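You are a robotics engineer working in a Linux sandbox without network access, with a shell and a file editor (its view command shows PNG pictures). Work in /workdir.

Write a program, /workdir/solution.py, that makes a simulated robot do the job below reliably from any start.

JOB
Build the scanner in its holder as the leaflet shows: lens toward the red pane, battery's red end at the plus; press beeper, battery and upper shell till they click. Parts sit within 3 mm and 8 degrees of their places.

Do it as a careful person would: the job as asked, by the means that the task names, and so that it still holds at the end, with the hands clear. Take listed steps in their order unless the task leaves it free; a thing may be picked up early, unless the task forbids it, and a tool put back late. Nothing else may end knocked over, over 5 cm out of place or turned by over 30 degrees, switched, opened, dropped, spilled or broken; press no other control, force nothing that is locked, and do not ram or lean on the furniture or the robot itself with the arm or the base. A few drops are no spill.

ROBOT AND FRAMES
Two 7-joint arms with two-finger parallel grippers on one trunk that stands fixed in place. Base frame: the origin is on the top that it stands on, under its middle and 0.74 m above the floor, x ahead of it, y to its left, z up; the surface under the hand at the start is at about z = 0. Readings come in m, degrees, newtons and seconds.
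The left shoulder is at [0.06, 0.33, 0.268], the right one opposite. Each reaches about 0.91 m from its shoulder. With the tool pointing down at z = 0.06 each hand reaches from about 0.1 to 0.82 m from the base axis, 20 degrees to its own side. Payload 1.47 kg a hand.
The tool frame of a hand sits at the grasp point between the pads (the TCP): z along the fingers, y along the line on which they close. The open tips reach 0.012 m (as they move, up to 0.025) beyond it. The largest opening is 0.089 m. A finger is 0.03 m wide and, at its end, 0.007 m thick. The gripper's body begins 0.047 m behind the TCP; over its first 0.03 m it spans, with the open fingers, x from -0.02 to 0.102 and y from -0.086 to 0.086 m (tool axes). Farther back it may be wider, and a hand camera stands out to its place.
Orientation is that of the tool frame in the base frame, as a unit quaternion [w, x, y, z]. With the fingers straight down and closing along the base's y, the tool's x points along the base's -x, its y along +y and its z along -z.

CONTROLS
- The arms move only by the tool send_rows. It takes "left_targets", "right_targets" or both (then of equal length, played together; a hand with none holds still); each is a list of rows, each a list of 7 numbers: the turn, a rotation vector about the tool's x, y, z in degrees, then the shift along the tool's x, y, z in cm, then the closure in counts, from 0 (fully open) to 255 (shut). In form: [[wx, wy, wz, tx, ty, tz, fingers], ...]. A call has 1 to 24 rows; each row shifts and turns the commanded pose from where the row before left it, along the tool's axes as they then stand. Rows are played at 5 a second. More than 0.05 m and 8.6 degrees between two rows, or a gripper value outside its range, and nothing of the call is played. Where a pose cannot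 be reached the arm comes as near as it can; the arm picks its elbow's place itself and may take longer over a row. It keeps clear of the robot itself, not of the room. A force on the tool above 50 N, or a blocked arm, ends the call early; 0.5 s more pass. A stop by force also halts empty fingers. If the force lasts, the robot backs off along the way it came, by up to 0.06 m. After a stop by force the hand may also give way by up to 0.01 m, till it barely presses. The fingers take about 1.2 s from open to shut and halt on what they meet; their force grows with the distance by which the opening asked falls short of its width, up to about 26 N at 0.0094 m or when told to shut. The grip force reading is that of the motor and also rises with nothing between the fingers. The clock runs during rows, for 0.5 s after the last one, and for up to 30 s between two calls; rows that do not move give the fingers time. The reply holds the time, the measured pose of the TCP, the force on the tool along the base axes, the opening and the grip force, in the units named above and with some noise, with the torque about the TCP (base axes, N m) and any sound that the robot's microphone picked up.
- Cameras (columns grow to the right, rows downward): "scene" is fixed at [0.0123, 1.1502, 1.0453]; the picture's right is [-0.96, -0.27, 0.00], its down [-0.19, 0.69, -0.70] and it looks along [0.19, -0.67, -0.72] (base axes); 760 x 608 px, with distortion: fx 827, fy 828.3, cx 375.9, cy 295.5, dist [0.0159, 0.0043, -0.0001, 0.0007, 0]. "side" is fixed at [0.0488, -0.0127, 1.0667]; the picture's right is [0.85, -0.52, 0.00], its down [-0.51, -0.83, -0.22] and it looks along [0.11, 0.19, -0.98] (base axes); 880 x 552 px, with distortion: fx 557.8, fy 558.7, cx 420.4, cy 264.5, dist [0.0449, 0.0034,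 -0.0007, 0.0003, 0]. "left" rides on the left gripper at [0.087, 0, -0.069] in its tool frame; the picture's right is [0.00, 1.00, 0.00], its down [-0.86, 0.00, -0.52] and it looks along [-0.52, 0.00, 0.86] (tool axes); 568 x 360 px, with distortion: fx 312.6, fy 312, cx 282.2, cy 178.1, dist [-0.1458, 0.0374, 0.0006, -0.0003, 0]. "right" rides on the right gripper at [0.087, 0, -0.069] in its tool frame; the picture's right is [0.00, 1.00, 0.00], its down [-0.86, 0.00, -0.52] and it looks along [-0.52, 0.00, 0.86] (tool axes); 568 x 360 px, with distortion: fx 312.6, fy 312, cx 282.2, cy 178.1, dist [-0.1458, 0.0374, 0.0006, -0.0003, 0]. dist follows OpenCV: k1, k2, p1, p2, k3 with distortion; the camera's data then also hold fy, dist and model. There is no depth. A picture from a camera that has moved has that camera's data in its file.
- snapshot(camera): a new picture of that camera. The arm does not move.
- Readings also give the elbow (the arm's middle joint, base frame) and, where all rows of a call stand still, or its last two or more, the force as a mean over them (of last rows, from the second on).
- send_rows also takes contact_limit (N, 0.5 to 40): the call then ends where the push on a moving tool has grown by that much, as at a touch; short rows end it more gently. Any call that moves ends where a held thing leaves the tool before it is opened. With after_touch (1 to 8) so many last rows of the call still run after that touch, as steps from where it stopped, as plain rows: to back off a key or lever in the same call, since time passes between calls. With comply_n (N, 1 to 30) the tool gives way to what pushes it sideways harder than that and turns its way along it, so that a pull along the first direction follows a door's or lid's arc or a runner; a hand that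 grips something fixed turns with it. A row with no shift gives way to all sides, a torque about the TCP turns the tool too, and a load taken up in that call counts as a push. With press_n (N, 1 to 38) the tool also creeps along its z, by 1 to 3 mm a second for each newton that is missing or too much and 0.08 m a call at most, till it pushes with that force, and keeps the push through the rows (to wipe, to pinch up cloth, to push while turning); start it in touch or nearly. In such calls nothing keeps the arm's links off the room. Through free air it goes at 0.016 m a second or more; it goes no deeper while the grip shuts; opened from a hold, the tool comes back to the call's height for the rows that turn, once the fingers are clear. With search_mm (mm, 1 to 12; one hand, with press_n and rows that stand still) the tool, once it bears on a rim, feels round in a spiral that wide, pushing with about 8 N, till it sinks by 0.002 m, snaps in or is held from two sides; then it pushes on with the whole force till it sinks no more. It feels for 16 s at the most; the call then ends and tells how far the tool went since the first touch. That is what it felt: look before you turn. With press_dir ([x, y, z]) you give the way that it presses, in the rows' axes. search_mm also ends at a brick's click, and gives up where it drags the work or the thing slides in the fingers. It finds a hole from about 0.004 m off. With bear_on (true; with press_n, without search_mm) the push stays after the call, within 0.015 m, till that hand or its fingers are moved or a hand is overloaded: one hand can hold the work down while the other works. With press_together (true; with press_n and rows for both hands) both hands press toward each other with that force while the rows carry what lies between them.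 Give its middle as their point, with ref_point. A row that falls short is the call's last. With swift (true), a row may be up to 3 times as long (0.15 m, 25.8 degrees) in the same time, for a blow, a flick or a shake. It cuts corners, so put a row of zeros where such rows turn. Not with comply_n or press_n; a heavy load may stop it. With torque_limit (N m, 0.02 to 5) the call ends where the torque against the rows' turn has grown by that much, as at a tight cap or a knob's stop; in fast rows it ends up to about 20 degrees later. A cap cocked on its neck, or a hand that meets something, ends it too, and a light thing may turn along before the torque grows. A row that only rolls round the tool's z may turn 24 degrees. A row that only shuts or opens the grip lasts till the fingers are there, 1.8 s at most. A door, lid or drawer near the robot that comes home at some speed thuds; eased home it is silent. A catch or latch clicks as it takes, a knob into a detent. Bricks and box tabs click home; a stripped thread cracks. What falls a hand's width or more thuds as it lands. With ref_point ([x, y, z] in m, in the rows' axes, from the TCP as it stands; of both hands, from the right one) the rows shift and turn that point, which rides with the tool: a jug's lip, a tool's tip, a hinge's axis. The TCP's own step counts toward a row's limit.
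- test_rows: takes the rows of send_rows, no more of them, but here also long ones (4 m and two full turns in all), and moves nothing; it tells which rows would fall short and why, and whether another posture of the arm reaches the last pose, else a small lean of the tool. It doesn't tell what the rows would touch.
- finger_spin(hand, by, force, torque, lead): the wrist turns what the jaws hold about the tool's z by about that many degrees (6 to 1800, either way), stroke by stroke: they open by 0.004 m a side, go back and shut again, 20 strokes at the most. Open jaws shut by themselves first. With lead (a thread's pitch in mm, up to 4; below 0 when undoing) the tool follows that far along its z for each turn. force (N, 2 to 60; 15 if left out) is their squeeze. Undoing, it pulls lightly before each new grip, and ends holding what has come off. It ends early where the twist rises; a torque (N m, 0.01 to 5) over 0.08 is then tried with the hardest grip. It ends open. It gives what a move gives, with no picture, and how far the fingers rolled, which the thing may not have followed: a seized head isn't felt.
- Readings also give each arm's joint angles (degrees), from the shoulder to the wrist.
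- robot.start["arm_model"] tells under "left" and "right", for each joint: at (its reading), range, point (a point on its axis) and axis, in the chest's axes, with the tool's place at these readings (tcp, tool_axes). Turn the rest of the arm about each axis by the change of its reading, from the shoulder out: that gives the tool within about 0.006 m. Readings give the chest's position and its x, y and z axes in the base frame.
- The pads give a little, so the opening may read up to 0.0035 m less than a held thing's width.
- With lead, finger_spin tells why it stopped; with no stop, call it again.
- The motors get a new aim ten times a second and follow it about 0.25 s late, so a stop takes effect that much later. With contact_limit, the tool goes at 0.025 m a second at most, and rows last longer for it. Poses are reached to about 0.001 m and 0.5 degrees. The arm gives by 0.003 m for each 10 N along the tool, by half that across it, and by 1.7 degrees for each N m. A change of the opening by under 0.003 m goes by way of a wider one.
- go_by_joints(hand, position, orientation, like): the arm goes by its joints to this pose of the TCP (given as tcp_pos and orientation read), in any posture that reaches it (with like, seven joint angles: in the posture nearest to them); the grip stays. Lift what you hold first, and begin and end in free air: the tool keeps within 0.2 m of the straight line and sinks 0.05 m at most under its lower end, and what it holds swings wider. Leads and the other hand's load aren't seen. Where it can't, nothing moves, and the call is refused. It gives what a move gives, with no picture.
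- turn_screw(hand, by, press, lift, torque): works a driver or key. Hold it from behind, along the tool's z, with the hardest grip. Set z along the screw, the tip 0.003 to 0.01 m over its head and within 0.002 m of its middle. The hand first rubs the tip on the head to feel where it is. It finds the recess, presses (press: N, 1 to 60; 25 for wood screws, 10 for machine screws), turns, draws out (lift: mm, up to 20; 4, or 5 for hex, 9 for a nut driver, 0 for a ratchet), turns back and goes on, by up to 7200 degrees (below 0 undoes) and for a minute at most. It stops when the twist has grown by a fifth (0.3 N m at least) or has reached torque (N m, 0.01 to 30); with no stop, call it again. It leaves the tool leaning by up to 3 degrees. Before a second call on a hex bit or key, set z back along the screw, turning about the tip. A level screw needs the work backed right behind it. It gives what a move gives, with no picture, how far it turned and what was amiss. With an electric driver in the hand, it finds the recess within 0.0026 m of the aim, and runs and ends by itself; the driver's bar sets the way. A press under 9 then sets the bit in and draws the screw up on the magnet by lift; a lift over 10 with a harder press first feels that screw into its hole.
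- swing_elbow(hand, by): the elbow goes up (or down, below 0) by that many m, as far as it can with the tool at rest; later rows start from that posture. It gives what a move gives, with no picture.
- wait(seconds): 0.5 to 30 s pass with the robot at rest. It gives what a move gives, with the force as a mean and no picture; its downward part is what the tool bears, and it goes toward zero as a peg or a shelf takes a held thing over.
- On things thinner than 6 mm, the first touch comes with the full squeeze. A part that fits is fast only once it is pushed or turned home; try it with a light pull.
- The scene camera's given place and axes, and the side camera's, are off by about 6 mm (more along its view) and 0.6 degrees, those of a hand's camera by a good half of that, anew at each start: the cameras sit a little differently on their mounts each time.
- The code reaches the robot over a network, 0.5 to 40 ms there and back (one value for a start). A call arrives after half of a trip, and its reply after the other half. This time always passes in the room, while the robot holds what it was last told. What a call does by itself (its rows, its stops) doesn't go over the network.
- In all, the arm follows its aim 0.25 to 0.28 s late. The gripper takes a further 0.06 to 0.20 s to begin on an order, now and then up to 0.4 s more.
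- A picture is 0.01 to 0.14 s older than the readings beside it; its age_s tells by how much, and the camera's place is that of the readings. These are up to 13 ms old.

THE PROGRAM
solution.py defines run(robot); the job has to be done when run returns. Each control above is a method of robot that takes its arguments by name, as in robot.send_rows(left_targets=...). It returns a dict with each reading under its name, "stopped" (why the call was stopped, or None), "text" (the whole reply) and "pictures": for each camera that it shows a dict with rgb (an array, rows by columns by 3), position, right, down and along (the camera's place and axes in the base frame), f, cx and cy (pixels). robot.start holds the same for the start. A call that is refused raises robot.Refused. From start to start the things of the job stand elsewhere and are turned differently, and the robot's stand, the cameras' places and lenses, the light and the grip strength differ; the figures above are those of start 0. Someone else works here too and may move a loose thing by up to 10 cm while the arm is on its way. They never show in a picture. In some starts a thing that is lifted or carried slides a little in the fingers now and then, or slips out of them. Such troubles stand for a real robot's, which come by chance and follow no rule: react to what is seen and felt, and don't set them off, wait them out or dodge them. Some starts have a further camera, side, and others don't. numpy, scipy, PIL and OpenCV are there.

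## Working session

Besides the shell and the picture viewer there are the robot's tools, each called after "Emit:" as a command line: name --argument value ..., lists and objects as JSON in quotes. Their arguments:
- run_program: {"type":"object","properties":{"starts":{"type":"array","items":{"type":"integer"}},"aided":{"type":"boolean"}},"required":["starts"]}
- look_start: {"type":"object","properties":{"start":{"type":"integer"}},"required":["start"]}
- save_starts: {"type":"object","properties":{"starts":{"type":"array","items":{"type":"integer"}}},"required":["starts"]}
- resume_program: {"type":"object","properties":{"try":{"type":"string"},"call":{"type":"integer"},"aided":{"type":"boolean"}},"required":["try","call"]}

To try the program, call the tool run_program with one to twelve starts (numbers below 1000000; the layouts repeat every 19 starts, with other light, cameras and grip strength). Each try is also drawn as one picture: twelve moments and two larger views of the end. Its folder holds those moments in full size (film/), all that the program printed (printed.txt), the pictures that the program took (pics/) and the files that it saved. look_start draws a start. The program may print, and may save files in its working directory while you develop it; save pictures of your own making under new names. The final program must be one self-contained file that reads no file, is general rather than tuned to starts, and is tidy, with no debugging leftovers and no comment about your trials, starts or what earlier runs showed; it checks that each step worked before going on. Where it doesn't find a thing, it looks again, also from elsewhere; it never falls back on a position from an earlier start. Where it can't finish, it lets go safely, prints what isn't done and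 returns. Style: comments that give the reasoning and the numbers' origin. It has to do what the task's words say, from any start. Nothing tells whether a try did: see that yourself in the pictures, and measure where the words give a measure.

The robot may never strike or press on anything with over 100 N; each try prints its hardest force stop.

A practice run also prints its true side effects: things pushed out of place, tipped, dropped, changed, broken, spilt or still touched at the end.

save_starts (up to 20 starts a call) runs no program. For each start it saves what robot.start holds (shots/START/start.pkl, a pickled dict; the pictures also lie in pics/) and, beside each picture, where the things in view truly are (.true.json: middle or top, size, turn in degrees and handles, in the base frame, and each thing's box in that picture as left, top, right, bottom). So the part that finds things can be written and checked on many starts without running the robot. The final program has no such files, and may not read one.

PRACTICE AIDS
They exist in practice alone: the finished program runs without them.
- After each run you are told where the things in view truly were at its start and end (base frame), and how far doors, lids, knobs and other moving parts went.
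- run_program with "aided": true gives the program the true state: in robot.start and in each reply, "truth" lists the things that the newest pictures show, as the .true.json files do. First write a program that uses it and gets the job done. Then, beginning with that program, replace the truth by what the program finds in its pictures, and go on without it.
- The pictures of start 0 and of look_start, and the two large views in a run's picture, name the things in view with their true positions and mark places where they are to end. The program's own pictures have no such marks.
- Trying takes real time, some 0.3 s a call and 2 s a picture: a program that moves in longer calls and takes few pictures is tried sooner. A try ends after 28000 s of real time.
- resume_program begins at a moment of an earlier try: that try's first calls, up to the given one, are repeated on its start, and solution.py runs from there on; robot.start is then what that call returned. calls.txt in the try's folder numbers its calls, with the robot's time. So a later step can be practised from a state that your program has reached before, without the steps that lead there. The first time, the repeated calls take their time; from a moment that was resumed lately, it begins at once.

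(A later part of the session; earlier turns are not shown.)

```bash
cd /workdir/src; cat s7_plan.py devhooks.py lib.py
```

```text
# -------------------------------------------------------------------------------------------------
# Choosing how to take a part

class Grip:
    """A way to hold a part: the tool's pose in the part's frame and the width between the pads."""

    def __init__(self, part, tool, width):
        self.part, self.tool, self.width = part, tool, width
        # Once the part is held: the way up it lay, its pose in the tool frame as the camera sees it,
        # and whether it has slid since.
        self.rest, self.seen, self.slid = None, None, False


# One arm's way to a part: its pose, how much wider than it the fingers open, the posture above it.
Reach = namedtuple("Reach", "cost arm grip pose spare q")
# The ways a part can lie: upright, on its four sides and upside down.
RESTS = [Pose(), about_x(90), about_x(-90), about_y(90), about_y(-90), about_x(180)]
# With the fingertips on the table, the camera touches it a little past the first lean and the box
# opposite it past the last. The two differ by 90 degrees, just enough to stand a part up.
LEANS = (0, 15, -15, 30, -35, 45, 55)


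def standing(shape, pose, level=0.0):
    """The pose moved up or down till the shape stands on that level."""
    return pose.raised(level - pose(shape.corners)[:, 2].min())


def seating_grips(part, lean):
    """The grips with which a part goes into its seat. Leaning fingers go less deep, to keep their
    lower corner off the shell's rim."""
    back = Pose(t=(0, 0, -tip_reach(part.width)))
    return [Grip(part, part.grip * hand_pose(UP * abs(angle) * 0.2 * MM, heading, angle) * back, part.width)
            for heading in (0, 180) for angle in {lean, -lean}]


def pinch(part, axes, poses, aside):
    """The grip with these tool axes that gives the pads most to hold, while the fingertips stay
    0.8 mm off the floor in each of the part's poses; aside sets it off across the pads. None if
    there is none."""
    points, centre = part.points @ axes, part.grip.t @ axes + (aside, 0, 0)
    floors = [(axes.T @ pose.R[2], (part.corners @ pose.R[2]).min() + 0.8 * MM) for pose in poses]
    best = 3.0, None
    for x, z in centre[::2] + grid(np.arange(-20, 21, 2), np.arange(-12, 15, 1)).reshape(-1, 2) * MM:
        if any(x * up[0] + z * up[2] - 15 * MM * abs(up[0]) + centre[1] * up[1] < floor for up, floor in floors):
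            continue
        # Only the middle of a pad's width is counted on, and the linkage begins 30 mm up the finger.
        spanned = points[(abs(points[:, 0] - x) < 17 * MM) & (points[:, 2] < z + 1.5 * MM)]
        held = spanned[(abs(spanned[:, 0] - x) < 14.5 * MM) & (spanned[:, 2] < z)]
        if len(held) and spanned[:, 2].min() > z - 30 * MM:
            low, high = spanned[:, 1].min(), spanned[:, 1].max()
            touch = min(np.sum(held[:, 1] < low + 0.6 * MM), np.sum(held[:, 1] > high - 0.6 * MM))
            merit = touch - (2000 if aside else 100) * abs(x - centre[0])
            if merit > best[0] and high - low < 0.06:
                tcp = axes @ (x, (low + high) / 2, z - tip_reach(high - low))
                best = merit, Grip(part, Pose(axes, tcp), high - low)
    return best[1]


class Planner:
    """Plans how one part gets from where it lies to its goal."""

    def __init__(self, cell, part, goal):
        self.arms, self.table, self.part, self.goal = cell.arms, cell.table, part, goal
        self.relief = Relief(self.table.others(part), margin=1)
        # Near an arm's own column the elbow cannot fold far enough unless the hand leans a little.
        self.seats = [seat._replace(cost=seat.cost + lean / 8) for lean in (0, 12) for grip in seating_grips(part, lean)
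                      for arm in self.arms if goal for seat in self.reach(arm, grip, goal, 4 * MM)]

    @staticmethod
    def reach(arm, grip, pose, spare):
        hand = pose * grip.tool
        cost, q = arm.plan([above(hand)] + [backed_off(hand, h) for h in (*BENDS[::-1], 0)], grip.width + spare)
        return [] if q is None else [Reach(cost, arm, grip, pose, spare, q)]

    def is_free(self, hand, widths):
        """Whether the hand gets to this pose, with these openings, without touching other things."""
        return all(hand_gap(self.relief, backed_off(hand, height), width) > -0.3 * MM
                   for height in ((0, 0.018, BENDS[1]) if hand.tilt < 175 else (0,)) for width in widths)

    def picks(self, arms, grip, pose):
        """The ways to come down on the part with this grip, with the fingers clear of its neighbours."""
        found = []
        for twin in self.part.twins(pose) if pose.tilt < 45 else [pose]:
            for spare in (16 * MM, 10 * MM, 5 * MM):
                if self.is_free(twin * grip.tool, (grip.width, grip.width + spare)):
                    found += [pick for arm in arms for pick in self.reach(arm, grip, twin, spare)]
                    break
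        return found

    def direct(self, pose):
        """The best (pick, seat) with one arm and one grip, or None."""
        ways = [(pick, seat) for seat in self.seats if pose.tilt < 45
                for pick in self.picks([seat.arm], seat.grip, pose)]
        # Changing arms costs time, and a narrow opening leaves less room for error.
        return min(ways, default=None,
                   key=lambda way: way[0].cost + way[1].cost + 0.3 * way[0].arm.is_parked() - 100 * way[0].spare)

    def free_spots(self, near):
        """Spots on the mat with room round them for the part and the fingers, nearest first."""
        spots = np.dstack([grid(np.arange(0.17, 0.48, 0.03), np.arange(-0.36, 0.58, 0.03)), np.zeros((32, 11))])
        spots = spots.reshape(-1, 3)
        radius = np.linalg.norm(self.part.corners[:, :2], axis=1).max()
        room = np.minimum(self.relief.room(spots), self.table.distance(spots) - 0.05) - radius
        spots, room = spots[room > 0.02], room[room > 0.02]
        cost = np.linalg.norm(spots - near, axis=1) + 3 * np.maximum(0.05 - room, 0)
        chosen = []
        for spot in spots[np.argsort(cost)]:
            if all(np.linalg.norm(spot - other) > 0.055 for other in chosen):
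                chosen.append(spot)
        return chosen[:8]

    def puts(self, arm, grip, rest, near):
        """Ways to set the gripped part down on free spots, lying that way up."""
        for spot in self.free_spots(near):
            found = []
            for yaw in range(0, 360, 30):
                pose = standing(self.part, Pose.flat(*spot, yaw) * rest)
                if self.is_free(pose * grip.tool, [grip.width + 0.016]):
                    found += self.reach(arm, grip, pose, 0.016)
            yield from sorted(found, key=lambda put: put.cost)[:6]

    def relay(self, pose):
        """A (pick, put) that leaves the part better placed: upright and so that it can be seated, or
        on its side if it lies upside down. None if there is none."""
        part, middle = self.part, (pose.t + 2 * self.goal.t) / 3
        rests = RESTS[1:5] if pose.tilt > 135 else RESTS[:1]
        flat = next(axis for axis in pose.R.T[::-1] if abs(axis[2]) < 0.5)
        picks = []
        for lean in LEANS:
            for heading in bearing(flat) + np.arange(0, 360, 90):
                axes = pose.R.T @ hand_pose((0, 0, 0), heading, lean).R
                for rest in rests:
                    x, y, z = (rest.R @ axes)[2]
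                    if abs(y) < 0.1 and min(LEANS) - 1 < np.degrees(np.arctan2(x, -z)) < max(LEANS) + 1:
                        for aside in (0, 9 * MM, -9 * MM):
                            grip = pinch(part, axes, [pose, rest], aside)
                            picks += [(pick.cost + abs(lean) / 15 + 100 * (abs(aside) - pick.spare), pick, rest)
                                      for pick in (self.picks(self.arms, grip, pose) if grip else [])]
        for _, pick, rest in sorted(picks, key=lambda way: way[0])[:12]:
            for put in self.puts(pick.arm, pick.grip, rest, middle):
                if put.cost < 3 and (rest.tilt > 45 or self.is_handy(put.pose)):
                    return pick, put
        return None

    def is_handy(self, pose):
        """Whether the part can be seated from there with some reach to spare."""
        way = self.direct(pose)
        return way is not None and way[0].cost < 1


# ---- development hooks ----
import pickle, time, os
np.set_printoptions(suppress=True, precision=2, linewidth=200)
TRUTH, N, CUR = {}, [0, 0], ["start"]
NAMES = {LOWER: 'lower scanner shell', ENGINE: 'scan engine', PANE: 'red scanner pane', LENS: 'green lamp lens', BOARD: 'green circuit board', BEEPER: 'black beeper', SWITCH: 'white trigger switch', TRIGGER: 'orange trigger', BATTERY: 'blue battery', CONTACT: 'charging contact plate', UPPER: 'upper scanner shell', RACK: 'small parts rack', FULL_RACK: 'small parts rack'}
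KEYS = dict({p.name: p for p in PARTS}, holder=HOLDER, rack=RACK, leaflet=LEAFLET)
LOG = [None]
def note(*a):
    if LOG[0]: print(*a, file=LOG[0], flush=True)
    else: print(*a)
def sp(p): return "none" if p is None else f"{p.t*1000} yaw {p.yaw:.1f} tilt {p.tilt:.1f}"
def sm(m): return f"mount {m.fix.t*1000} {Rotation.from_matrix(m.fix.R).as_rotvec(degrees=True)}"
def middle_of(shape): return (shape.corners.min(0) + shape.corners.max(0)) / 2
def versus(shape, pose):
    t = TRUTH.get(NAMES.get(shape))
    if t is None or pose is None: return ""
    per = getattr(shape, 'period', 360)
    return f"<err {(pose(middle_of(shape)) - t['centre'])*1000} yaw {(pose.yaw - t['yaw'] + per/2) % per - per/2:.1f} tilt {t['tilt']}>"
def true_slip(arm):
    t = TRUTH.get(NAMES[arm.load.part])
    if t is None: return ""
    return f"{(arm.pose.inv()(t['centre']) - arm.load.tool.inv()(middle_of(arm.load.part)))*1000} tilt {t['tilt']}"
def install():
    LOG[0] = open('log.txt', 'w'); _print = __import__('builtins').print
    def both(*a, **k):
        if 'file' not in k: _print(*a, file=LOG[0], flush=True)
        _print(*a, **k)
    globals()['print'] = both
    _call, _look, _build_in = Cell.call, Arm.look, Job.build_in
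    def call(self, control, **k):
        r = _call(self, control, **k); N[0] += 1
        for t in r.get('truth', []) or []: TRUTH[t['name']] = t
        ex = [l for l in r['text'].split('\n') if not l.startswith(('left', 'right', 'clock', 'chest')) and control in ('send_rows', 'wait') and 'stopped in' not in l] + [l for l in r['text'].split('\n') if 'heard' in l and control == 'go_by_joints']
        if (r['stopped'] and 'as much as was asked' not in r['stopped']) or ex: note('      call', N[0], control, (r['stopped'] or '')[:110], ex)
        return r
    def look(self):
        v = _look(self); N[1] += 1
        pickle.dump(dict(pictures={self.name: self.cell.reading['pictures'][self.name]}, reading={k: x for k, x in self.cell.reading.items() if k not in ('pictures', 'truth', 'arm_model')}, truth=dict(TRUTH), fix=(self.mount.fix.R, self.mount.fix.t), free=np.packbits(v.free), places=places_of(self.cell), load=self.load and (self.load.part.name, self.load.tool.R, self.load.tool.t), caller=__import__('sys')._getframe(1).f_code.co_name), open(f'{CUR[0].replace(" ", "")}_{N[1]:03d}.pkl', 'wb'))
        note(f"      pic {N[1]} call {N[0]}")
        return v
    def build_in(self, part):
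        CUR[0] = part.name; note('=====', part.name, 'call', N[0], 'clock', self.cell.reading['clock'], 'cpu', round(time.process_time()))
        pickle.dump(dict(places=places_of(self.cell), fix=[(a.mount.fix.R, a.mount.fix.t) for a in self.arms], rest=[a.rest for a in self.arms], closure=[a.closure for a in self.arms], truth=TRUTH, first=FIRST[0], done=[p.name for p in self.done], N=N), open(f'state{N[0]}.pk', 'wb'))
        return _build_in(self, part)
    Cell.call, Arm.look, Job.build_in = call, look, build_in
def places_of(cell): return {n: (cell.table.places[s].R, cell.table.places[s].t) for n, s in KEYS.items() if s in cell.table.places}
FIRST, RESUME, STOP, _run = [None], None, None, run
def restore(robot, path):
    S = pickle.load(open(path, 'rb')); FIRST[0] = robot.start = S['first']; job = Job(robot); N[:] = S['N']; TRUTH.update(S['truth'])
    job.cell.call('wait', seconds=0.5); job.places.update({KEYS[n]: Pose(*p) for n, p in S['places'].items()}); job.done += [KEYS[n] for n in S['done']]
    for a, f, r, c in zip(job.arms, S['fix'], S['rest'], S['closure']): a.mount.fix = Pose(*f); a.rest = r; a.closure = c
    return job
def run(robot):
    install()
    if RESUME:
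        job = restore(robot, RESUME)
        for part in PARTS[len(job.done):STOP]: job.build_in(part)
        return job.withdraw()
    FIRST[0] = {k: v for k, v in robot.start.items() if k != 'pictures'}; FIRST[0]['pictures'] = {k: robot.start['pictures'][k] for k in ('left', 'right')}
    for t in robot.start.get('truth', []): TRUTH[t['name']] = t
    _run(robot)
    print('END clock', 'cpu', round(time.process_time()))
import sys,glob,pickle,os,time
for f in sorted(glob.glob('/workdir/src/s[0-9]_*.py')): exec(compile(open(f).read(),f,'exec'))
exec(compile(open('/workdir/src/devhooks.py').read(),'devhooks','exec'))
np.set_printoptions(suppress=True,precision=2,linewidth=170)
sys.path.append('/workdir');from mont import mont
def load(run,pat='*'):
    out=[]
    for f in sorted(glob.glob(f'/workdir/runs/{run}/{pat}_[0-9][0-9][0-9].pkl'),key=lambda f:f[-7:]):
        d=pickle.load(open(f,'rb'));h=list(d['pictures'])[0];m=Mount();m.fix=Pose(*d['fix']);v=View(d['pictures'][h],m)
        v.free=np.unpackbits(d['free'])[:v.free.size].reshape(v.free.shape)>0;v.name=os.path.basename(f)[:-4];v.arm=h;v.d=d
        w,x,y,z=d['reading'][h+'_orientation'];v.hand=Pose(Rotation.from_quat([x,y,z,w]).as_matrix(),d['reading'][h+'_tcp_pos']);v.width=d['reading'][h+'_width'];out.append(v)
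    return out
def tpose(t): return Pose.flat(*t['centre'][:2],t['centre'][2]-t['size'][2]/2,t['yaw'])
def draw(items,view,scale=2,g=0.6,crop=None,others=()):
    im=cv2.resize((255*(view.rgb[...,::-1]/255.)**g).astype(np.uint8),None,fx=scale,fy=scale,interpolation=cv2.INTER_CUBIC);U=[]
    for shape,pose in items:
        keep=shape.visible(pose,view,others);uv=(view.project(pose(shape.points[keep]))+.5)*scale-.5;U.append(uv)
        for u in uv: cv2.circle(im,(int(u[0]*16),int(u[1]*16)),10,(255,0,255),-1,cv2.LINE_AA,4)
    if crop:
        U=np.vstack(U);c=(U.min(0)+U.max(0))/2 if len(U) else np.array([284,180])*scale
        im=cv2.getRectSubPix(im,(int(crop[0]*scale),int(crop[1]*scale)),(int(c[0])+.5,int(c[1])+.5))
    return im
SH={'lower scanner shell':LOWER,'upper scanner shell':UPPER,'scan engine':ENGINE,'green circuit board':BOARD,'black beeper':BEEPER,'white trigger switch':SWITCH,'orange trigger':TRIGGER,'small parts rack':RACK,'leaflet':LEAFLET,'red scanner pane':PANE,'green lamp lens':LENS,'charging contact plate':CONTACT,'blue battery':BATTERY}
NAME={v:k for k,v in SH.items()}
```

```bash
cd /workdir/src; cat s8_job.py
```

```text
# -------------------------------------------------------------------------------------------------
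# The job

ATTEMPTS = 12  # for each part; a new plan after a look counts as one
FITS = 0.5  # share of fitting edges: a thing in its right pose gets 0.6 to 0.95, a wrong pose 0.3 or so


class Moved(Failed):
    """A part is not where the plan had it."""


class Job:
    def __init__(self, robot):
        self.cell = Cell(robot)
        self.arms, self.table, self.places = self.cell.arms, self.cell.table, self.cell.table.places
        self.troubles = (Failed, robot.Refused)
        self.done, self.clicked = [], set()

    # Finding things

    def survey(self):
        """Pictures of the whole table from high above it."""
        views = []
        for stops in (((0.34, 0.45, 0.31, 0),), ((0.46, 0.22, 0.36, 35), (0.33, 0.08, 0.31, 0))):
            for arm in self.arms:
                for x, y, z, lean in stops:
                    arm.travel(hand_pose((x, arm.side * y, z), 0, lean))
                    views.append(arm.look())
        return views

    def get_bearings(self):
        """Find the leaflet and the holder, calibrate both cameras, then find everything else."""
        for arm in self.arms:
            arm.rise(0.32)  # over the leaflet, wherever it stands
            arm.rest = arm.q
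        for arm in self.arms:
            arm.rest = arm.plan([hand_pose((0.26, 0.53 * arm.side, 0.25), 45 * arm.side)])[1]
            arm.park()
        views = self.survey()
        for name, shape in (("leaflet", LEAFLET), ("holder", HOLDER)):
            merit, pose = self.table.sight([Finder(shape)], views) if shape is HOLDER else self.table.sight_leaflet(views)
            note(f"   {name} {merit:.2f} {sp(pose)}")
            if merit < 0.7:
                raise Failed(f"the {name} was not found")
            self.places[shape] = pose
        for arm in self.arms[::-1]:
            self.calibrate(arm)
        self.take_stock(views)

    def calibrate(self, arm):
        """Fit the camera's mount and the holder's pose to views of the holder from all sides."""
        middle, views = self.places[HOLDER]((0.008, 0.005, 0)), []
        outward = bearing(middle - arm.kin.shoulder)
        for turn, lean in ((-110, 0), (-40, 0), (0, 30), (40, 0), (110, 0)):
            pose = hand_pose(middle + UP * (TRAVEL_HEIGHT + lean * MM / 2), outward + turn, lean) * at(-lean, 0)
            if arm.plan([pose])[1] is not None:
                arm.travel(pose)
                views.append(arm.look())
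        holder, share = refine(HOLDER, self.places[HOLDER], views, LEVEL, (16, 12, 8, 5, 3, 2, 1.5, 1.5), calibrate=True)
        note(f"   calibrated {arm.name} {len(views)} {sp(holder)} {share:.2f} {sm(arm.mount)}")
        if share < 0.7 or len(views) < 3:
            raise Failed(f"the {arm.name} camera could not be calibrated on the holder")
        self.places[HOLDER] = holder

    def take_stock(self, views):
        """Note where the loose things are. The plainest come first, so they explain their look-alikes."""
        for shape in (FULL_RACK, UPPER, LOWER, TRIGGER, BOARD, SWITCH, ENGINE, BEEPER):
            merit, pose = self.table.sight([Finder(shape)], views)
            note(f"   stock {getattr(shape, 'name', 'rack'):14} {merit:.2f} {sp(pose)} {versus(shape, pose)}")
            if merit < LIKELY:
                continue
            if shape is FULL_RACK:
                self.places[RACK] = pose
                self.places.update({part: pose * part.in_rack for part in PARTS if part.in_rack})
            else:
                self.places[shape] = pose

    def search(self, part, around=None):
        """Look for a part: round a spot first, then all over the table; upright first, then fallen."""
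        self.places.pop(part, None)
        for look in ([lambda: self.look_round(around)] if around is not None else []) + [self.survey]:
            views = look()
            merit, pose = self.table.sight([Finder(part)], views, on=(HOLDER, RACK))
            note(f"   search {part.name} {merit:.2f} {sp(pose)} {versus(part, pose)}")
            if merit >= LIKELY:
                self.places[part] = pose
                return
        raise Failed(f"the {part.name} was not found")

    def look_round(self, spot, height=0.22):
        """Two pictures from different sides; from 0.22 m each shows 10 cm and more round the spot."""
        arm = min(self.arms, key=lambda a: np.linalg.norm(a.kin.shoulder - spot) + 0.1 * a.is_parked())
        outward, views = bearing(spot - arm.kin.shoulder), []
        for turn in (0, 90, -90, 45, -45, 135, -135, 180):
            pose = hand_pose((*spot[:2], height), outward + turn, 10)
            if len(views) < 2 and arm.plan([pose])[1] is not None:
                arm.travel(pose)
                views.append(arm.look())
        return views

    # Handling

    def goal(self, part):
        return self.places[HOLDER] * at(0, 0, PLATE_TOP) if part is LOWER else self.places[LOWER] * part.seat

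    def confirm(self, pick, expected):
        """Look at the part from the hand above it; returns the picture and the part's pose."""
        part, view = pick.grip.part, pick.arm.look()
        share, pose = self.table.track(part, expected, view)
        note(f"   confirm {share:.2f} {versus(part, pose)}")
        if share < FITS:
            self.search(part, expected.t)
            raise Moved
        pose = min(part.twins(pose), key=lambda twin: twin.gap(expected)[1])
        if part is BEEPER and pose.tilt < 45:
            pose = Pose(expected.R, pose.t)  # it is round, so any heading will do
        self.places[part] = pose
        distance, angle = pose.gap(pick.pose)
        if distance > 8 * MM or angle > 15:
            raise Moved
        return view, pose

    def pick(self, pick):
        """Take a part, looking twice on the way down."""
        arm, grip, part = pick.arm, copy.copy(pick.grip), pick.grip.part
        arm.travel(above(pick.pose * grip.tool), pick.q)
        first, pose = self.confirm(pick, pick.pose)
        arm.open_to(grip.width + pick.spare)
        arm.check_way(pose * grip.tool)
        tips = (pose * grip.tool)(box_points(finger_boxes(grip.width)[0], (2, 2, 2)))[:, 2].min()
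        clear = pose(part.corners)[:, 2].max() - tips + 4 * MM
        arm.move(backed_off(pose * grip.tool, clear + 0.015), settle=2)
        second, nearer = self.confirm(pick, pose)
        fits = [refine(part, guess, [first, second], FLAT, (3, 2, 1.5), self.table.others(part, pose.t))
                for guess in [nearer] + [pose] * (pose.gap(nearer)[0] < 5 * MM)]
        both = max(fits, key=lambda fit: fit[1])[0]
        pose = Pose(pose.R if part is BEEPER and pose.tilt < 45 else both.R, both.t)
        note(f"   both {versus(part, pose)}")
        target = pose * grip.tool
        arm.align(backed_off(target, clear))
        if arm.feel(target, 5, step=0.003) and arm.pose.t[2] > target.t[2] + 2 * MM:
            raise Failed(f"the fingers landed on something beside the {part.name}")
        arm.set_fingers(SHUT)
        note(f"   shut {arm.width * 1000:.1f} of {grip.width * 1000:.1f} {(arm.pose.t - target.t) * 1000}")
        if abs(arm.width - grip.width) > 2.5 * MM:
            raise Failed(f"the fingers did not get a proper hold of the {part.name}")
        # The pads centre and square the part; along and up the pads it stays where it was seen.
        held = grip.tool.inv()
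        held.t[::2] = (arm.pose.inv() * pose).t[::2]
        grip.tool, grip.rest, arm.load = held.inv(), Pose(pose.R), grip
        grip.seen, share = refine(part, held, [arm.look().from_hand()], (1e-3, 3, 3, 0.2, 0.2, 0.5), (3, 2, 1.5))
        note(f"   baseline {share:.2f} {sp(held.inv() * grip.seen)}")
        del self.places[part]

    def check_hold(self, arm):
        """Follow a part that has slid between the pads, by comparing with its picture at the pick.

        One camera cannot tell a slide along the pads from one across them, so it is taken to be
        downward or upward: that is how weight and pushes act. Returns the picture.
        """
        grip, view = arm.load, arm.look()
        down = -view.hand.R[2] * (1, 0, 1)
        fits = [refine(grip.part, grip.seen.shifted(down * slide * MM), [view.from_hand()],
                       (0.3, 0.3, 1.5, 1e-3, 2, 1e-3), (2.5, 1.5, 1.5)) for slide in range(-4, 13, 2)]
        seen, share = max(fits, key=lambda fit: fit[1] - 8 * fit[0].gap(grip.seen)[0])
        slide = (seen.t - grip.seen.t) @ down
        note(f"   hold {share:.2f} slide {slide * 1000:.1f} width {arm.width * 1000:.1f} true {true_slip(arm)}")
        if share < FITS or abs(arm.width - grip.width) > 2.5 * MM:
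            raise Failed(f"the {grip.part.name} has turned in the fingers")
        if abs(slide) > 1.5 * MM:  # less is within the scatter of the fit
            grip.tool = grip.tool.inv().shifted(down * slide).inv()
            grip.seen, grip.slid = grip.seen.shifted(down * slide), True
        return view

    def put_down(self, put):
        """Set the held part down on the mat, by feel."""
        arm, part = put.arm, put.grip.part
        arm.travel(above(put.pose * put.grip.tool), put.q)
        target = put.pose * arm.load.tool
        arm.check_way(target)
        arm.move(backed_off(target, 0.02))
        arm.move(target.raised(0.012), step=0.01)
        if not arm.feel(target.raised(-0.008), 3):
            raise Failed(f"the {part.name} did not meet the table")
        self.places[part] = standing(part, Pose(put.pose.R, (arm.pose * arm.load.tool.inv()).t))
        arm.open_to(arm.width + put.spare)
        arm.rise()

    def hover(self, arm):
        """Hold the part over its seat and see how it hangs and where the shell is; returns its goal."""
        part = arm.load.part
        arm.move(self.goal(part).raised(0.035) * arm.load.tool)
        view = self.check_hold(arm)
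        if part is not LOWER:
            self.refit_shell(view, [(part, view.hand * arm.load.tool.inv())])
        arm.align(self.goal(part).raised(0.015) * arm.load.tool)
        return self.goal(part)

    def insert(self, arm):
        """Feel the held part into its seat.

        Camera and arm together are good to about 1 mm, the fits to about half that. So a part that
        lands on a rim is lifted and tried at the likeliest spot that has not failed yet.
        """
        grip, part = arm.load, arm.load.part
        offsets = grid(*[np.arange(-4, 4.01, 0.2)] * 2).reshape(-1, 2) * MM
        belief, bias = np.exp(-0.5 * dot(offsets, offsets) / MM ** 2), np.zeros(2)
        goal, clicks = self.hover(arm), self.cell.clicks

        def off():
            return (goal.inv() * arm.pose * grip.tool.inv()).t

        for probe in range(20):
            aim, now = offsets[belief.argmax()], arm.pose
            top = np.clip(off()[2] + 2.5 * MM, 7.5 * MM, max(off()[2], 0.015))
            over = goal * Pose.flat(*(aim - bias), top, self.cell.random.normal() * 0.2 * (probe > 3)) * grip.tool
            up = now.raised(top - off()[2])
            arm.send(arm.rows_to(now, up, 0.01) + arm.rows_to(up, over, 0.01) + [STILL]
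                     + arm.rows_to(over, over.raised(-top - MM), 0.0015, 20), contact_limit=4)
            # After a slide the part's height is known less well, by about 1.2 mm.
            landed, heights, low = off()[:2], [np.inf, off()[2]], part.low + 1.2 * MM * grip.slid
            while low < heights[-1] < min(part.guided, heights[-2] - 0.35 * MM) and self.cell.clicks == clicks:
                arm.push(12)
                heights.append(off()[2])
            note(f"   probe {probe} aim {aim * 1000} at {landed * 1000} heights {np.array(heights[1:]) * 1000} clicks {self.cell.clicks}")
            if self.cell.clicks > clicks and len(part.press):
                return self.clicked.add(part)
            if heights[-1] <= low:
                if len(heights) == 2 and not len(part.press):
                    arm.push(10)
                    note(f"   home {off() * 1000} clicks {self.cell.clicks}")
                return
            bias += 0.4 * (landed - aim)
            belief *= 1 - 0.8 * np.exp(-0.5 * dot(offsets - landed, offsets - landed) / (0.6 * MM) ** 2)
            if probe % 5 == 2:
                goal = self.hover(arm)
                belief = np.sqrt(belief) if grip.slid else belief  # a slide may have gone sideways too
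        raise Failed(f"the {part.name} does not go into its seat")

    def seat(self, seat):
        """Carry the held part over its seat, set it in and let go."""
        arm, part = seat.arm, seat.grip.part
        arm.travel(above(seat.pose * seat.grip.tool), seat.q)
        arm.check_way(seat.pose * arm.load.tool)
        self.insert(arm)
        self.places[part] = self.goal(part)
        arm.open_to(arm.width + 4 * MM)
        arm.move(arm.pose.raised(0.03))

    def refit_shell(self, view, hiding=()):
        """The shell has half a millimetre of play in the holder, so follow it from picture to picture."""
        shell = self.places[LOWER]
        seen, share = refine(LOWER, shell, [view], FLAT, (3, 2, 1.5), self.table.others(LOWER, shell.t) + list(hiding))
        note(f"   shell {share:.2f} {sp(self.goal(LOWER).inv() * seen)}")
        if share >= FITS and seen.gap(shell)[0] < 2 * MM:
            self.places[LOWER] = Pose.flat(*(seen.t + shell.t) / 2, shell.yaw + wrap(seen.yaw - shell.yaw) / 2)

    def press(self, arm, part):
        """Press a part with the shut fingertips till it has clicked and is down all over."""
        for spot in part.press:
            tip = Pose(arm.pose.R, self.goal(part)(spot) + UP * tip_reach(0))
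            arm.closure, clicks = COUNTS[0], self.cell.clicks
            arm.move(tip.raised(0.025), settle=5)
            arm.move(tip.raised(0.008))
            arm.feel(tip.raised(-0.004), 4)
            for force in (10, 16, 24, None):
                if self.cell.clicks > clicks:
                    self.clicked.add(part)
                height = arm.pose.t[2] - tip.t[2]
                note(f"   press {force} {(arm.pose.t - tip.t) * 1000} clicks {self.cell.clicks}")
                if force is None or (part in self.clicked and height < 2 * MM):
                    break
                arm.push(force)
            arm.move(tip.raised(0.025))
        if len(part.press) and part not in self.clicked:
            raise Failed(f"the {part.name} did not click")

    def inspect(self, arm, part):
        """Check by a picture that a part sits as it should."""
        goal = self.goal(part)
        arm.move(arm.pose.raised(0.03))
        view = arm.look()
        note(f"   inspect {[(round(s, 2), round(float(p.t[2] - goal.t[2]) * 1000, 1)) for p, s in (refine(part, goal.raised(dz * MM), [view], (0.7, 0.7, 1, 2, 2, 2), (2.5, 1.5, 1.5), self.table.others(part, goal.t)) for dz in (0, 3, 6, 9))]} true {versus(part, goal)}")
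        if part is LOWER:
            self.refit_shell(view)

    def fit(self, part):
        """One attempt to get a part from where it is into its seat."""
        if part not in self.places:
            self.search(part, self.cell.lost_at)
        pose, planner = self.places[part], Planner(self.cell, part, self.goal(part))
        way = planner.direct(pose)
        # A pick at the very end of a joint's range is left to a relay, if there is an easier one.
        relay = planner.relay(pose) if way is None or way[0].cost > 2.5 else None
        if relay is None and way is None:
            raise Failed(f"neither arm can take the {part.name} where it lies")
        if way is None or (relay is not None and relay[0].cost < way[0].cost):
            pick, put = relay
            note(f"   relay {pick.arm.name} {pick.cost:.1f} {sp(pick.pose * pick.grip.tool)} -> {put.cost:.1f} {sp(put.pose)}")
            self.pick(pick)
            self.put_down(put)
            raise Moved
        pick, seat = way
        note(f"   direct {pick.arm.name} {pick.cost:.1f} {seat.cost:.1f} spare {pick.spare}")
        self.pick(pick)
        self.seat(seat)
        self.press(seat.arm, part)
        self.inspect(seat.arm, part)

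    def free_hands(self):
        """After a step that went wrong: set down what is held, and lift the hands."""
        for arm in self.arms:
            if not arm.load and arm.closure == SHUT:
                arm.open_to(arm.width + 8 * MM)
            arm.rise()
            if arm.load:
                grip = arm.load
                put = next(Planner(self.cell, grip.part, None).puts(arm, grip, grip.rest, arm.pose.t), None)
                if put is None:
                    raise Failed(f"there is no room to set the {grip.part.name} down")
                self.put_down(put)

    def persist(self, step, *arguments):
        """Repeat a step till it works."""
        for _ in range(ATTEMPTS):
            try:
                self.free_hands()
                return step(*arguments)
            except Moved:
                note("   moved")
            except self.troubles as trouble:
                print(f"Trying again: {trouble}.")
        raise Failed("too many attempts went wrong")

    def build_in(self, part):
        self.persist(self.fit, part)
        self.done.append(part)

    def build(self):
        self.persist(self.get_bearings)
        for part in PARTS:
            self.build_in(part)

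    def withdraw(self):
        self.free_hands()
        for arm in self.arms:
            arm.park()


def run(robot):
    job = Job(robot)
    for step in (job.build, lambda: job.persist(job.withdraw)):
        try:
            step()
        except Failed as trouble:
            print(f"Stopped: {trouble}.")
    missing = [part.name for part in PARTS if part not in job.done]
    print("Not fitted: " + ", ".join(missing) + "." if missing else "The scanner is built.")
```

```bash
cd /workdir; ls runs | tail -20; cat lg.py; grep -n -B6 -A3 "slipped out" runs/02[45]_*/log.txt runs/02[45]_*/printed.txt 2>/dev/null | grep -v "pic \|track" | cut -c1-220 | head -120
```

```text
019_start26
019_start27
019_start28
019_start29
019_start30
020_start19
020_start20
020_start29
021_start29
022_start29
023_start29
024_start19
024_start20
024_start29
025_start29
025_start31
025_start32
025_start33
025_start34
025_start35
import sys,glob,re
# compact digest of a run's log: lg.py 025 [025_start31 ...]
for a in sys.argv[1:]:
  for d in sorted(glob.glob(f'/workdir/runs/{a}*')):
    try: L=open(d+'/log.txt').read().split('\n')
    except OSError: continue
    print('##',d.split('/')[-1]);cur='';out=[];n=0
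    def flush():
        if out or n>2: print(f'  {cur}: probes {n}',' | '.join(out))
    for l in L:
        l=re.sub(' +',' ',l).strip()
        if l.startswith('====='): flush();cur=l[6:].split(' clock')[0];out=[];n=0
        elif l.startswith('probe'): n+=1
        elif l.startswith('hold '):
            m=re.match(r'hold (\S+) slide (\S+).* true \[(.*)\] tilt (\S+)',l)
            if m:
                t=[float(x) for x in m[3].split()]
                if abs(float(m[2]))>1.5 or float(m[1])<.6 or max(map(abs,t))>2.2 or (float(m[4])>2 and 'battery' not in cur): out.append(l.replace('width','w'))
            else:
                m=re.match(r'hold (\S+) slide (\S+)',l)
                if abs(float(m[2]))>1.5 or float(m[1])<.6: out.append(l)
        elif l.startswith('both') and '<err' in l:
            t=[float(x) for x in re.search(r'\[(.*)\]',l)[1].split()]
            if max(map(abs,t[:2]))>2: out.append(l)
        elif l.startswith('confirm'):
            if float(l.split()[1])<.55: out.append(l[:70])
        elif l.startswith('stock'):
            m=re.search(r' (\d\.\d\d) ',l)
            e=re.search(r'err \[(.*)\]',l)
            if float(m[1])<.95 or (e and max(abs(float(x)) for x in e[1].split()[:2])>8): out.append(l[:120])
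        elif l.startswith('relay'): out.append('relay')
        elif l.startswith('call'):
            if 'heard: snap' not in l and 'left the tool' not in l or 'thud' in l: out.append(l[:150])
            elif 'left the tool' in l: out.append(l.split()[1]+' left')
        elif l.startswith(('Trying','Stopped','Not','search','moved','BARRED','REFUSED','The sc','look','refit','fallen')): out.append(l[:130] if not l.startswith('REFUSED') else 'REFUSED')
    flush()
runs/025_start31/log.txt-170-   confirm 0.78 <err [ 1.16 -0.44 -0.5 ] yaw 1.3 tilt 0>
runs/025_start31/log.txt-171-   both <err [ 1.04 -0.12 -0.5 ] yaw -0.2 tilt 0>
runs/025_start31/log.txt-172-   shut 8.8 of 9.0 [-0.36  1.02  1.35]
runs/025_start31/log.txt-174-   baseline 0.63 [-0.51 -0.    1.28] yaw 0.0 tilt 0.0
runs/025_start31/log.txt-175-      call 230 go_by_joints stopped (left hand): the held thing left the tool; the commanded pose is now the measured one ['heard: thud']
runs/025_start31/log.txt:176:Trying again: the trigger switch slipped out of the fingers.
runs/025_start31/log.txt-179-   search trigger switch 0.95 [221.27 -15.35  12.  ] yaw 0.2 tilt 0.0 <err [-15.73  48.65  17.5 ] yaw 14.2 tilt 90>
--
runs/025_start32/log.txt-54-   confirm 0.84 <err [ 0.96 -0.15  0.05] yaw -1.2 tilt 0>
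runs/025_start32/log.txt-55-   both <err [ 0.96 -0.08  0.05] yaw -1.2 tilt 0>
runs/025_start32/log.txt-56-   shut 21.2 of 20.6 [0.79 0.08 0.03]
runs/025_start32/log.txt-58-   baseline 0.73 [-0.03 -0.    0.12] yaw -0.0 tilt 0.0
runs/025_start32/log.txt-59-      call 88 send_rows stopped in row 3 (left hand): the held thing left the tool; the commanded pose is now the measured one []
runs/025_start32/log.txt:60:Trying again: the scan engine slipped out of the fingers.
runs/025_start32/log.txt-63-   search scan engine 0.54 [228.46 -15.03  12.  ] yaw 66.1 tilt 0.0 <err [-90.56 -43.08 -12.95] yaw -173.9 tilt 116>
--
runs/025_start34/log.txt-55-   confirm 0.87 <err [ 0.19 -0.74  0.05] yaw 0.4 tilt 0>
runs/025_start34/log.txt-56-   both <err [ 0.15 -0.7   0.05] yaw 0.7 tilt 0>
runs/025_start34/log.txt-57-   shut 21.0 of 20.6 [-1.19  0.98 -0.07]
runs/025_start34/log.txt-59-   baseline 0.70 [-0.26  0.    0.72] yaw 0.3 tilt 0.1
runs/025_start34/log.txt:60:Trying again: the scan engine slipped out of the fingers.
runs/025_start34/log.txt-63-   search scan engine 1.16 [218.06  51.34   0.  ] yaw 93.6 tilt 0.0 <err [ 1.07 -0.71  0.05] yaw 1.6 tilt 0>
--
runs/025_start34/log.txt-70-   confirm 0.74 <err [ 0.76 -0.69  0.05] yaw 2.5 tilt 0>
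runs/025_start34/log.txt-71-   both <err [ 0.8  -0.78  0.05] yaw 1.7 tilt 0>
runs/025_start34/log.txt-72-   shut 20.6 of 20.6 [-1.4   1.43  0.13]
runs/025_start34/log.txt-74-   baseline 0.65 [-0.2   0.    0.61] yaw 0.2 tilt 0.1
runs/025_start34/log.txt-75-      call 103 send_rows stopped in row 6 (right hand): the held thing left the tool; the commanded pose is now the measured one []
runs/025_start34/log.txt:76:Trying again: the scan engine slipped out of the fingers.
runs/025_start34/log.txt-79-   search scan engine 1.24 [216.57  51.84   0.  ] yaw 91.9 tilt 0.0 <err [ 0.57 -1.21  0.05] yaw -2.1 tilt 0>
--
runs/025_start34/log.txt-185-   confirm 0.82 <err [-1.35 -0.6   0.05] yaw 5.9 tilt 0>
runs/025_start34/log.txt-186-   both <err [-1.22 -0.42  0.05] yaw 6.5 tilt 0>
runs/025_start34/log.txt-187-   shut 10.9 of 11.0 [-0.84  0.02  2.58]
runs/025_start34/log.txt-189-   baseline 0.60 [0.01 0.23 0.13] yaw 0.0 tilt 0.0
runs/025_start34/log.txt-190-      call 259 send_rows stopped in row 5 (left hand): the held thing left the tool; the commanded pose is now the measured one []
runs/025_start34/log.txt:191:Trying again: the beeper slipped out of the fingers.
runs/025_start34/log.txt-194-   search beeper 1.10 [ 418.51 -139.07    0.  ] yaw -5.0 tilt 0.0 <err [ 2.51 -2.07  2.05] yaw 10.0 tilt 90>
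--
runs/025_start35/log.txt-205-   hold 0.76 slide -0.7 width 22.1 true [-1.    0.16  0.2 ] tilt 0
runs/025_start35/log.txt-206-   shell 0.81 [-0.68 -0.36  0.  ] yaw 0.2 tilt 0.0
runs/025_start35/log.txt-207-   probe 18 aim [1.8 0. ] at [0.92 0.3 ] heights [1.76 1.76] clicks 1
runs/025_start35/log.txt-208-   probe 19 aim [-0.4 -1. ] at [ 0.46 -0.05] heights [7.35 1.56 1.66] clicks 1
runs/025_start35/log.txt-209-Trying again: the trigger does not go into its seat.
runs/025_start35/log.txt:210:Trying again: the trigger slipped out of the fingers.
runs/025_start35/log.txt-213-   search trigger 1.64 [189.9  356.92  -0.  ] yaw 168.1 tilt 0.0 <err [ 0.04  0.89 -0.  ] yaw -0.9 tilt 0>
--
runs/025_start35/log.txt-293-   confirm 0.60 <err [-0.56  1.09 -0.45] yaw 0.5 tilt 0>
runs/025_start35/log.txt-294-   both <err [-0.7   0.99 -0.45] yaw 0.6 tilt 0>
runs/025_start35/log.txt-295-   shut 35.8 of 36.0 [ 0.04  2.09 -0.26]
runs/025_start35/log.txt-297-   baseline 0.67 [ 0.41  0.   -1.28] yaw 0.1 tilt 0.2
runs/025_start35/log.txt-298-      call 394 go_by_joints stopped (left hand): the held thing left the tool; the commanded pose is now the measured one []
runs/025_start35/log.txt:299:Trying again: the upper shell slipped out of the fingers.
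runs/025_start35/log.txt-302-   search upper shell 1.72 [ 90.4 602.5  -0. ] yaw -87.4 tilt 0.0 <err [-0.56  0.7  -0.45] yaw -0.4 tilt 0>
--
runs/025_start35/log.txt-403-   confirm 0.55 <err [-1.69 -0.37 -0.45] yaw -0.2 tilt 0>
runs/025_start35/log.txt-404-   both <err [-1.28 -0.53 -0.45] yaw -0.1 tilt 0>
runs/025_start35/log.txt-405-   shut 36.1 of 36.0 [-0.92 -0.38  1.84]
runs/025_start35/log.txt-407-   baseline 0.63 [-0.12 -0.   -0.51] yaw 0.4 tilt 0.6
runs/025_start35/log.txt-408-      call 528 go_by_joints stopped (left hand): the held thing left the tool; the commanded pose is now the measured one []
runs/025_start35/log.txt:409:Trying again: the upper shell slipped out of the fingers.
runs/025_start35/log.txt-412-   search upper shell 1.53 [322.17 452.68  -0.  ] yaw 53.5 tilt 0.0 <err [-0.99 -0.45 -0.45] yaw -1.5 tilt 0>
--
runs/025_start31/printed.txt-1-Trying again: the fingers did not get a proper hold of the beeper.
runs/025_start31/printed.txt:2:Trying again: the trigger switch slipped out of the fingers.
runs/025_start31/printed.txt-3-Stopped: too many attempts went wrong.
runs/025_start31/printed.txt-4-Not fitted: trigger switch, trigger, battery, contact plate, upper shell.
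runs/025_start31/printed.txt-5-END clock cpu 69
--
runs/025_start32/printed.txt:1:Trying again: the scan engine slipped out of the fingers.
runs/025_start32/printed.txt-2-Trying again: the scan engine was not found.
runs/025_start32/printed.txt-3-Trying again: the scan engine was not found.
runs/025_start32/printed.txt-4-Trying again: the scan engine was not found.
--
runs/025_start34/printed.txt:1:Trying again: the scan engine slipped out of the fingers.
runs/025_start34/printed.txt:2:Trying again: the scan engine slipped out of the fingers.
runs/025_start34/printed.txt:3:Trying again: the beeper slipped out of the fingers.
runs/025_start34/printed.txt-4-Trying again: the fingers did not get a proper hold of the beeper.
runs/025_start34/printed.txt-5-Trying again: the fingers did not get a proper hold of the beeper.
runs/025_start34/printed.txt-6-Trying again: the fingers did not get a proper hold of the beeper.
--
runs/025_start35/printed.txt-1-Trying again: the trigger does not go into its seat.
runs/025_start35/printed.txt:2:Trying again: the trigger slipped out of the fingers.
runs/025_start35/printed.txt:3:Trying again: the upper shell slipped out of the fingers.
runs/025_start35/printed.txt-4-Trying again: the upper shell does not go into its seat.
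runs/025_start35/printed.txt-5-Trying again: the upper shell does not go into its seat.
runs/025_start35/printed.txt:6:Trying again: the upper shell slipped out of the fingers.
runs/025_start35/printed.txt-7-Trying again: the upper shell does not go into its seat.
runs/025_start35/printed.txt-8-The scanner is built.
runs/025_start35/printed.txt-9-END clock cpu 59
```

```bash
cd /workdir; ls runs/025_start32 | head -30; ls runs/025_start32 | wc -l; sed -n 75,92p runs/025_start32/calls.txt | cut -c1-200; df -h /workdir | tail -1; du -sh runs
```

```text
calls.txt
film
film.png
log.txt
lowershell_017.pkl
lowershell_018.pkl
lowershell_019.pkl
lowershell_020.pkl
lowershell_021.pkl
pics
printed.txt
scanengine_022.pkl
scanengine_023.pkl
scanengine_024.pkl
scanengine_025.pkl
scanengine_026.pkl
scanengine_027.pkl
scanengine_028.pkl
scanengine_029.pkl
scanengine_030.pkl
scanengine_031.pkl
scanengine_032.pkl
scanengine_033.pkl
scanengine_034.pkl
scanengine_035.pkl
scanengine_036.pkl
scanengine_037.pkl
scanengine_038.pkl
scanengine_039.pkl
scanengine_040.pkl
121
75 112.1 s send_rows
76 114.6 s go_by_joints
77 116.8 s go_by_joints
78 119.4 s go_by_joints
79 122.0 s go_by_joints
80 122.0 s snapshot
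81 124.0 s send_rows
82 124.0 s test_rows
83 125.7 s send_rows
84 125.7 s snapshot
85 126.9 s send_rows
86 128.5 s send_rows
87 130.0 s send_rows
88 130.0 s snapshot
89 131.8 s send_rows
90 134.0 s go_by_joints
91 134.0 s test_rows
92 135.1 s send_rows
/dev/vda        252G  3.0G   79G   4% /
1.5G	runs
```

```bash
cd /workdir; cat dev/show.py; grep -n "pic\|search\|confirm\|Trying" runs/025_start31/log.txt | sed -n '75,110p' | cut -c1-150; echo; grep -n "pic\|search\|confirm\|Trying" runs/025_start34/log.txt | sed -n '85,110p' | cut -c1-150; sed -n 55,75p runs/025_start32/log.txt | cut -c1-150
```

```text
import sys,pickle,glob,cv2,numpy as np
sys.path.append('/workdir');from mont import mont
# show.py run cols scale gamma crop(x0,x1,y0,y1) numbers...
run=glob.glob(f'/workdir/runs/{sys.argv[1]}*')[0];cols=int(sys.argv[2]);sc=float(sys.argv[3]);g=float(sys.argv[4]);x0,x1,y0,y1=map(int,sys.argv[5].split(','));ims=[]
for n in sys.argv[6:]:
    for f in sorted(glob.glob(f'{run}/*_{int(n):03d}.pkl') if n.isdigit() else glob.glob(f'{run}/{n}_*.pkl')):
        p=list(pickle.load(open(f,'rb'))['pictures'].values())[0]
        im=cv2.resize((255*(p['rgb'][y0:y1,x0:x1,::-1]/255.)**g).astype(np.uint8),None,fx=sc,fy=sc,interpolation=cv2.INTER_CUBIC)
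        cv2.putText(im,f.split('/')[-1][:-4],(5,15),0,0.5,(0,255,255),1);ims.append(im)
mont(ims,'/tmp/a.png',cols)
173:      pic 55 call 228
176:Trying again: the trigger switch slipped out of the fingers.
177:      pic 56 call 234
178:      pic 57 call 236
179:   search trigger switch 0.95 [221.27 -15.35  12.  ] yaw 0.2 tilt 0.0 <err [-15.73  48.65  17.5 ] yaw 14.2 tilt 90>
181:      pic 58 call 239
183:   confirm 0.50 <err [-25.89  58.17  17.5 ] yaw -73.9 tilt 90>
184:      pic 59 call 241
185:      pic 60 call 243
186:   search trigger switch 1.10 [239.74 -55.32  -0.  ] yaw 70.6 tilt 0.0 <err [2.74 8.68 5.5 ] yaw 84.6 tilt 90>
189:      pic 61 call 245
191:   confirm 0.57 <err [4.01 3.56 5.5 ] yaw -6.0 tilt 90>
194:      pic 62 call 247
196:   confirm 0.64 <err [0.47 1.86 5.5 ] yaw 82.9 tilt 90>
199:      pic 63 call 249
201:   confirm 0.42 <err [-2.24  5.06  5.5 ] yaw -6.9 tilt 90>
202:      pic 64 call 251
203:      pic 65 call 253
204:   search trigger switch 1.20 [241.5  -58.16   0.  ] yaw 67.5 tilt 0.0 <err [4.5  5.84 5.5 ] yaw 81.5 tilt 90>
207:      pic 66 call 255
209:   confirm 0.45 <err [-1.8   5.34  5.5 ] yaw -7.2 tilt 90>
210:      pic 67 call 257
211:      pic 68 call 259
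212:   search trigger switch 1.18 [241.52 -58.49   0.  ] yaw 65.8 tilt 0.0 <err [4.52 5.51 5.5 ] yaw 79.8 tilt 90>
215:      pic 69 call 261
217:   confirm 0.46 <err [-1.61  5.16  5.5 ] yaw -6.8 tilt 90>
218:      pic 70 call 263
219:      pic 71 call 265
220:   search trigger switch 1.18 [241.23 -58.26   0.  ] yaw 66.5 tilt 0.0 <err [4.23 5.74 5.5 ] yaw 80.5 tilt 90>
223:      pic 72 call 267
225:   confirm 0.48 <err [3.3  2.96 5.5 ] yaw -5.5 tilt 90>
226:      pic 73 call 269
227:      pic 74 call 271
228:   search trigger switch 1.18 [241.2  -58.15   0.  ] yaw 66.8 tilt 0.0 <err [4.2  5.85 5.5 ] yaw 80.8 tilt 90>
231:      pic 75 call 273
233:   confirm 0.45 <err [-1.2   5.26  5.5 ] yaw -7.1 tilt 90>

201:   confirm 0.52 <err [ 0.83 -3.33  2.05] yaw 7.8 tilt 90>
204:Trying again: the fingers did not get a proper hold of the beeper.
206:      pic 62 call 283
208:   confirm 0.70 <err [ 0.14 -3.57  3.05] yaw 1.6 tilt 90>
209:      pic 63 call 286
211:   confirm 0.62 <err [ 0.57 -3.68  3.05] yaw 5.0 tilt 90>
214:Trying again: the fingers did not get a proper hold of the beeper.
216:      pic 64 call 294
218:   confirm 0.66 <err [ 1.35 -2.29  3.05] yaw -10.7 tilt 90>
219:      pic 65 call 297
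221:   confirm 0.62 <err [ 1.71 -3.25  3.05] yaw 4.2 tilt 90>
224:Trying again: the fingers did not get a proper hold of the beeper.
226:      pic 66 call 305
228:   confirm 0.60 <err [ 3.03 -0.6   3.05] yaw 14.0 tilt 90>
229:      pic 67 call 308
231:   confirm 0.43 <err [ 4.59 -1.11  3.05] yaw -3.1 tilt 90>
232:      pic 68 call 313
233:      pic 69 call 315
234:   search beeper 1.26 [ 413.   -136.75   -0.  ] yaw -4.8 tilt 0.0 <err [-0.    1.25  3.05] yaw 5.2 tilt 90>
237:      pic 70 call 319
239:   confirm 0.55 <err [ 2.78 -0.05  3.05] yaw 9.7 tilt 90>
240:      pic 71 call 322
242:   confirm 0.40 <err [ 4.48 -1.19  3.05] yaw 3.7 tilt 90>
243:      pic 72 call 327
244:      pic 73 call 329
245:   search beeper 1.24 [ 412.99 -136.84    0.  ] yaw 3.5 tilt 0.0 <err [-0.01  1.16  3.05] yaw 13.5 tilt 90>
   both <err [ 0.96 -0.08  0.05] yaw -1.2 tilt 0>
   shut 21.2 of 20.6 [0.79 0.08 0.03]
      pic 24 call 85
   baseline 0.73 [-0.03 -0.    0.12] yaw -0.0 tilt 0.0
      call 88 send_rows stopped in row 3 (left hand): the held thing left the tool; the commanded pose is now the measured one []
Trying again: the scan engine slipped out of the fingers.
      pic 25 call 93
      pic 26 call 95
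   search scan engine 0.54 [228.46 -15.03  12.  ] yaw 66.1 tilt 0.0 <err [-90.56 -43.08 -12.95] yaw -173.9 tilt 116>
      pic 27 call 97
      pic 28 call 100
      pic 29 call 103
      pic 30 call 105
      pic 31 call 108
      pic 32 call 110
   search scan engine 0.69 [224.23 -35.47  12.  ] yaw -99.9 tilt 0.0 <err [-94.76 -63.42 -12.95] yaw 20.1 tilt 116>
Trying again: the scan engine was not found.
      pic 33 call 113
      pic 34 call 115
   search scan engine 0.56 [228.53 -15.54  12.  ] yaw 66.3 tilt 0.0 <err [-90.49 -43.59 -12.95] yaw -173.7 tilt 116>
      pic 35 call 117
```

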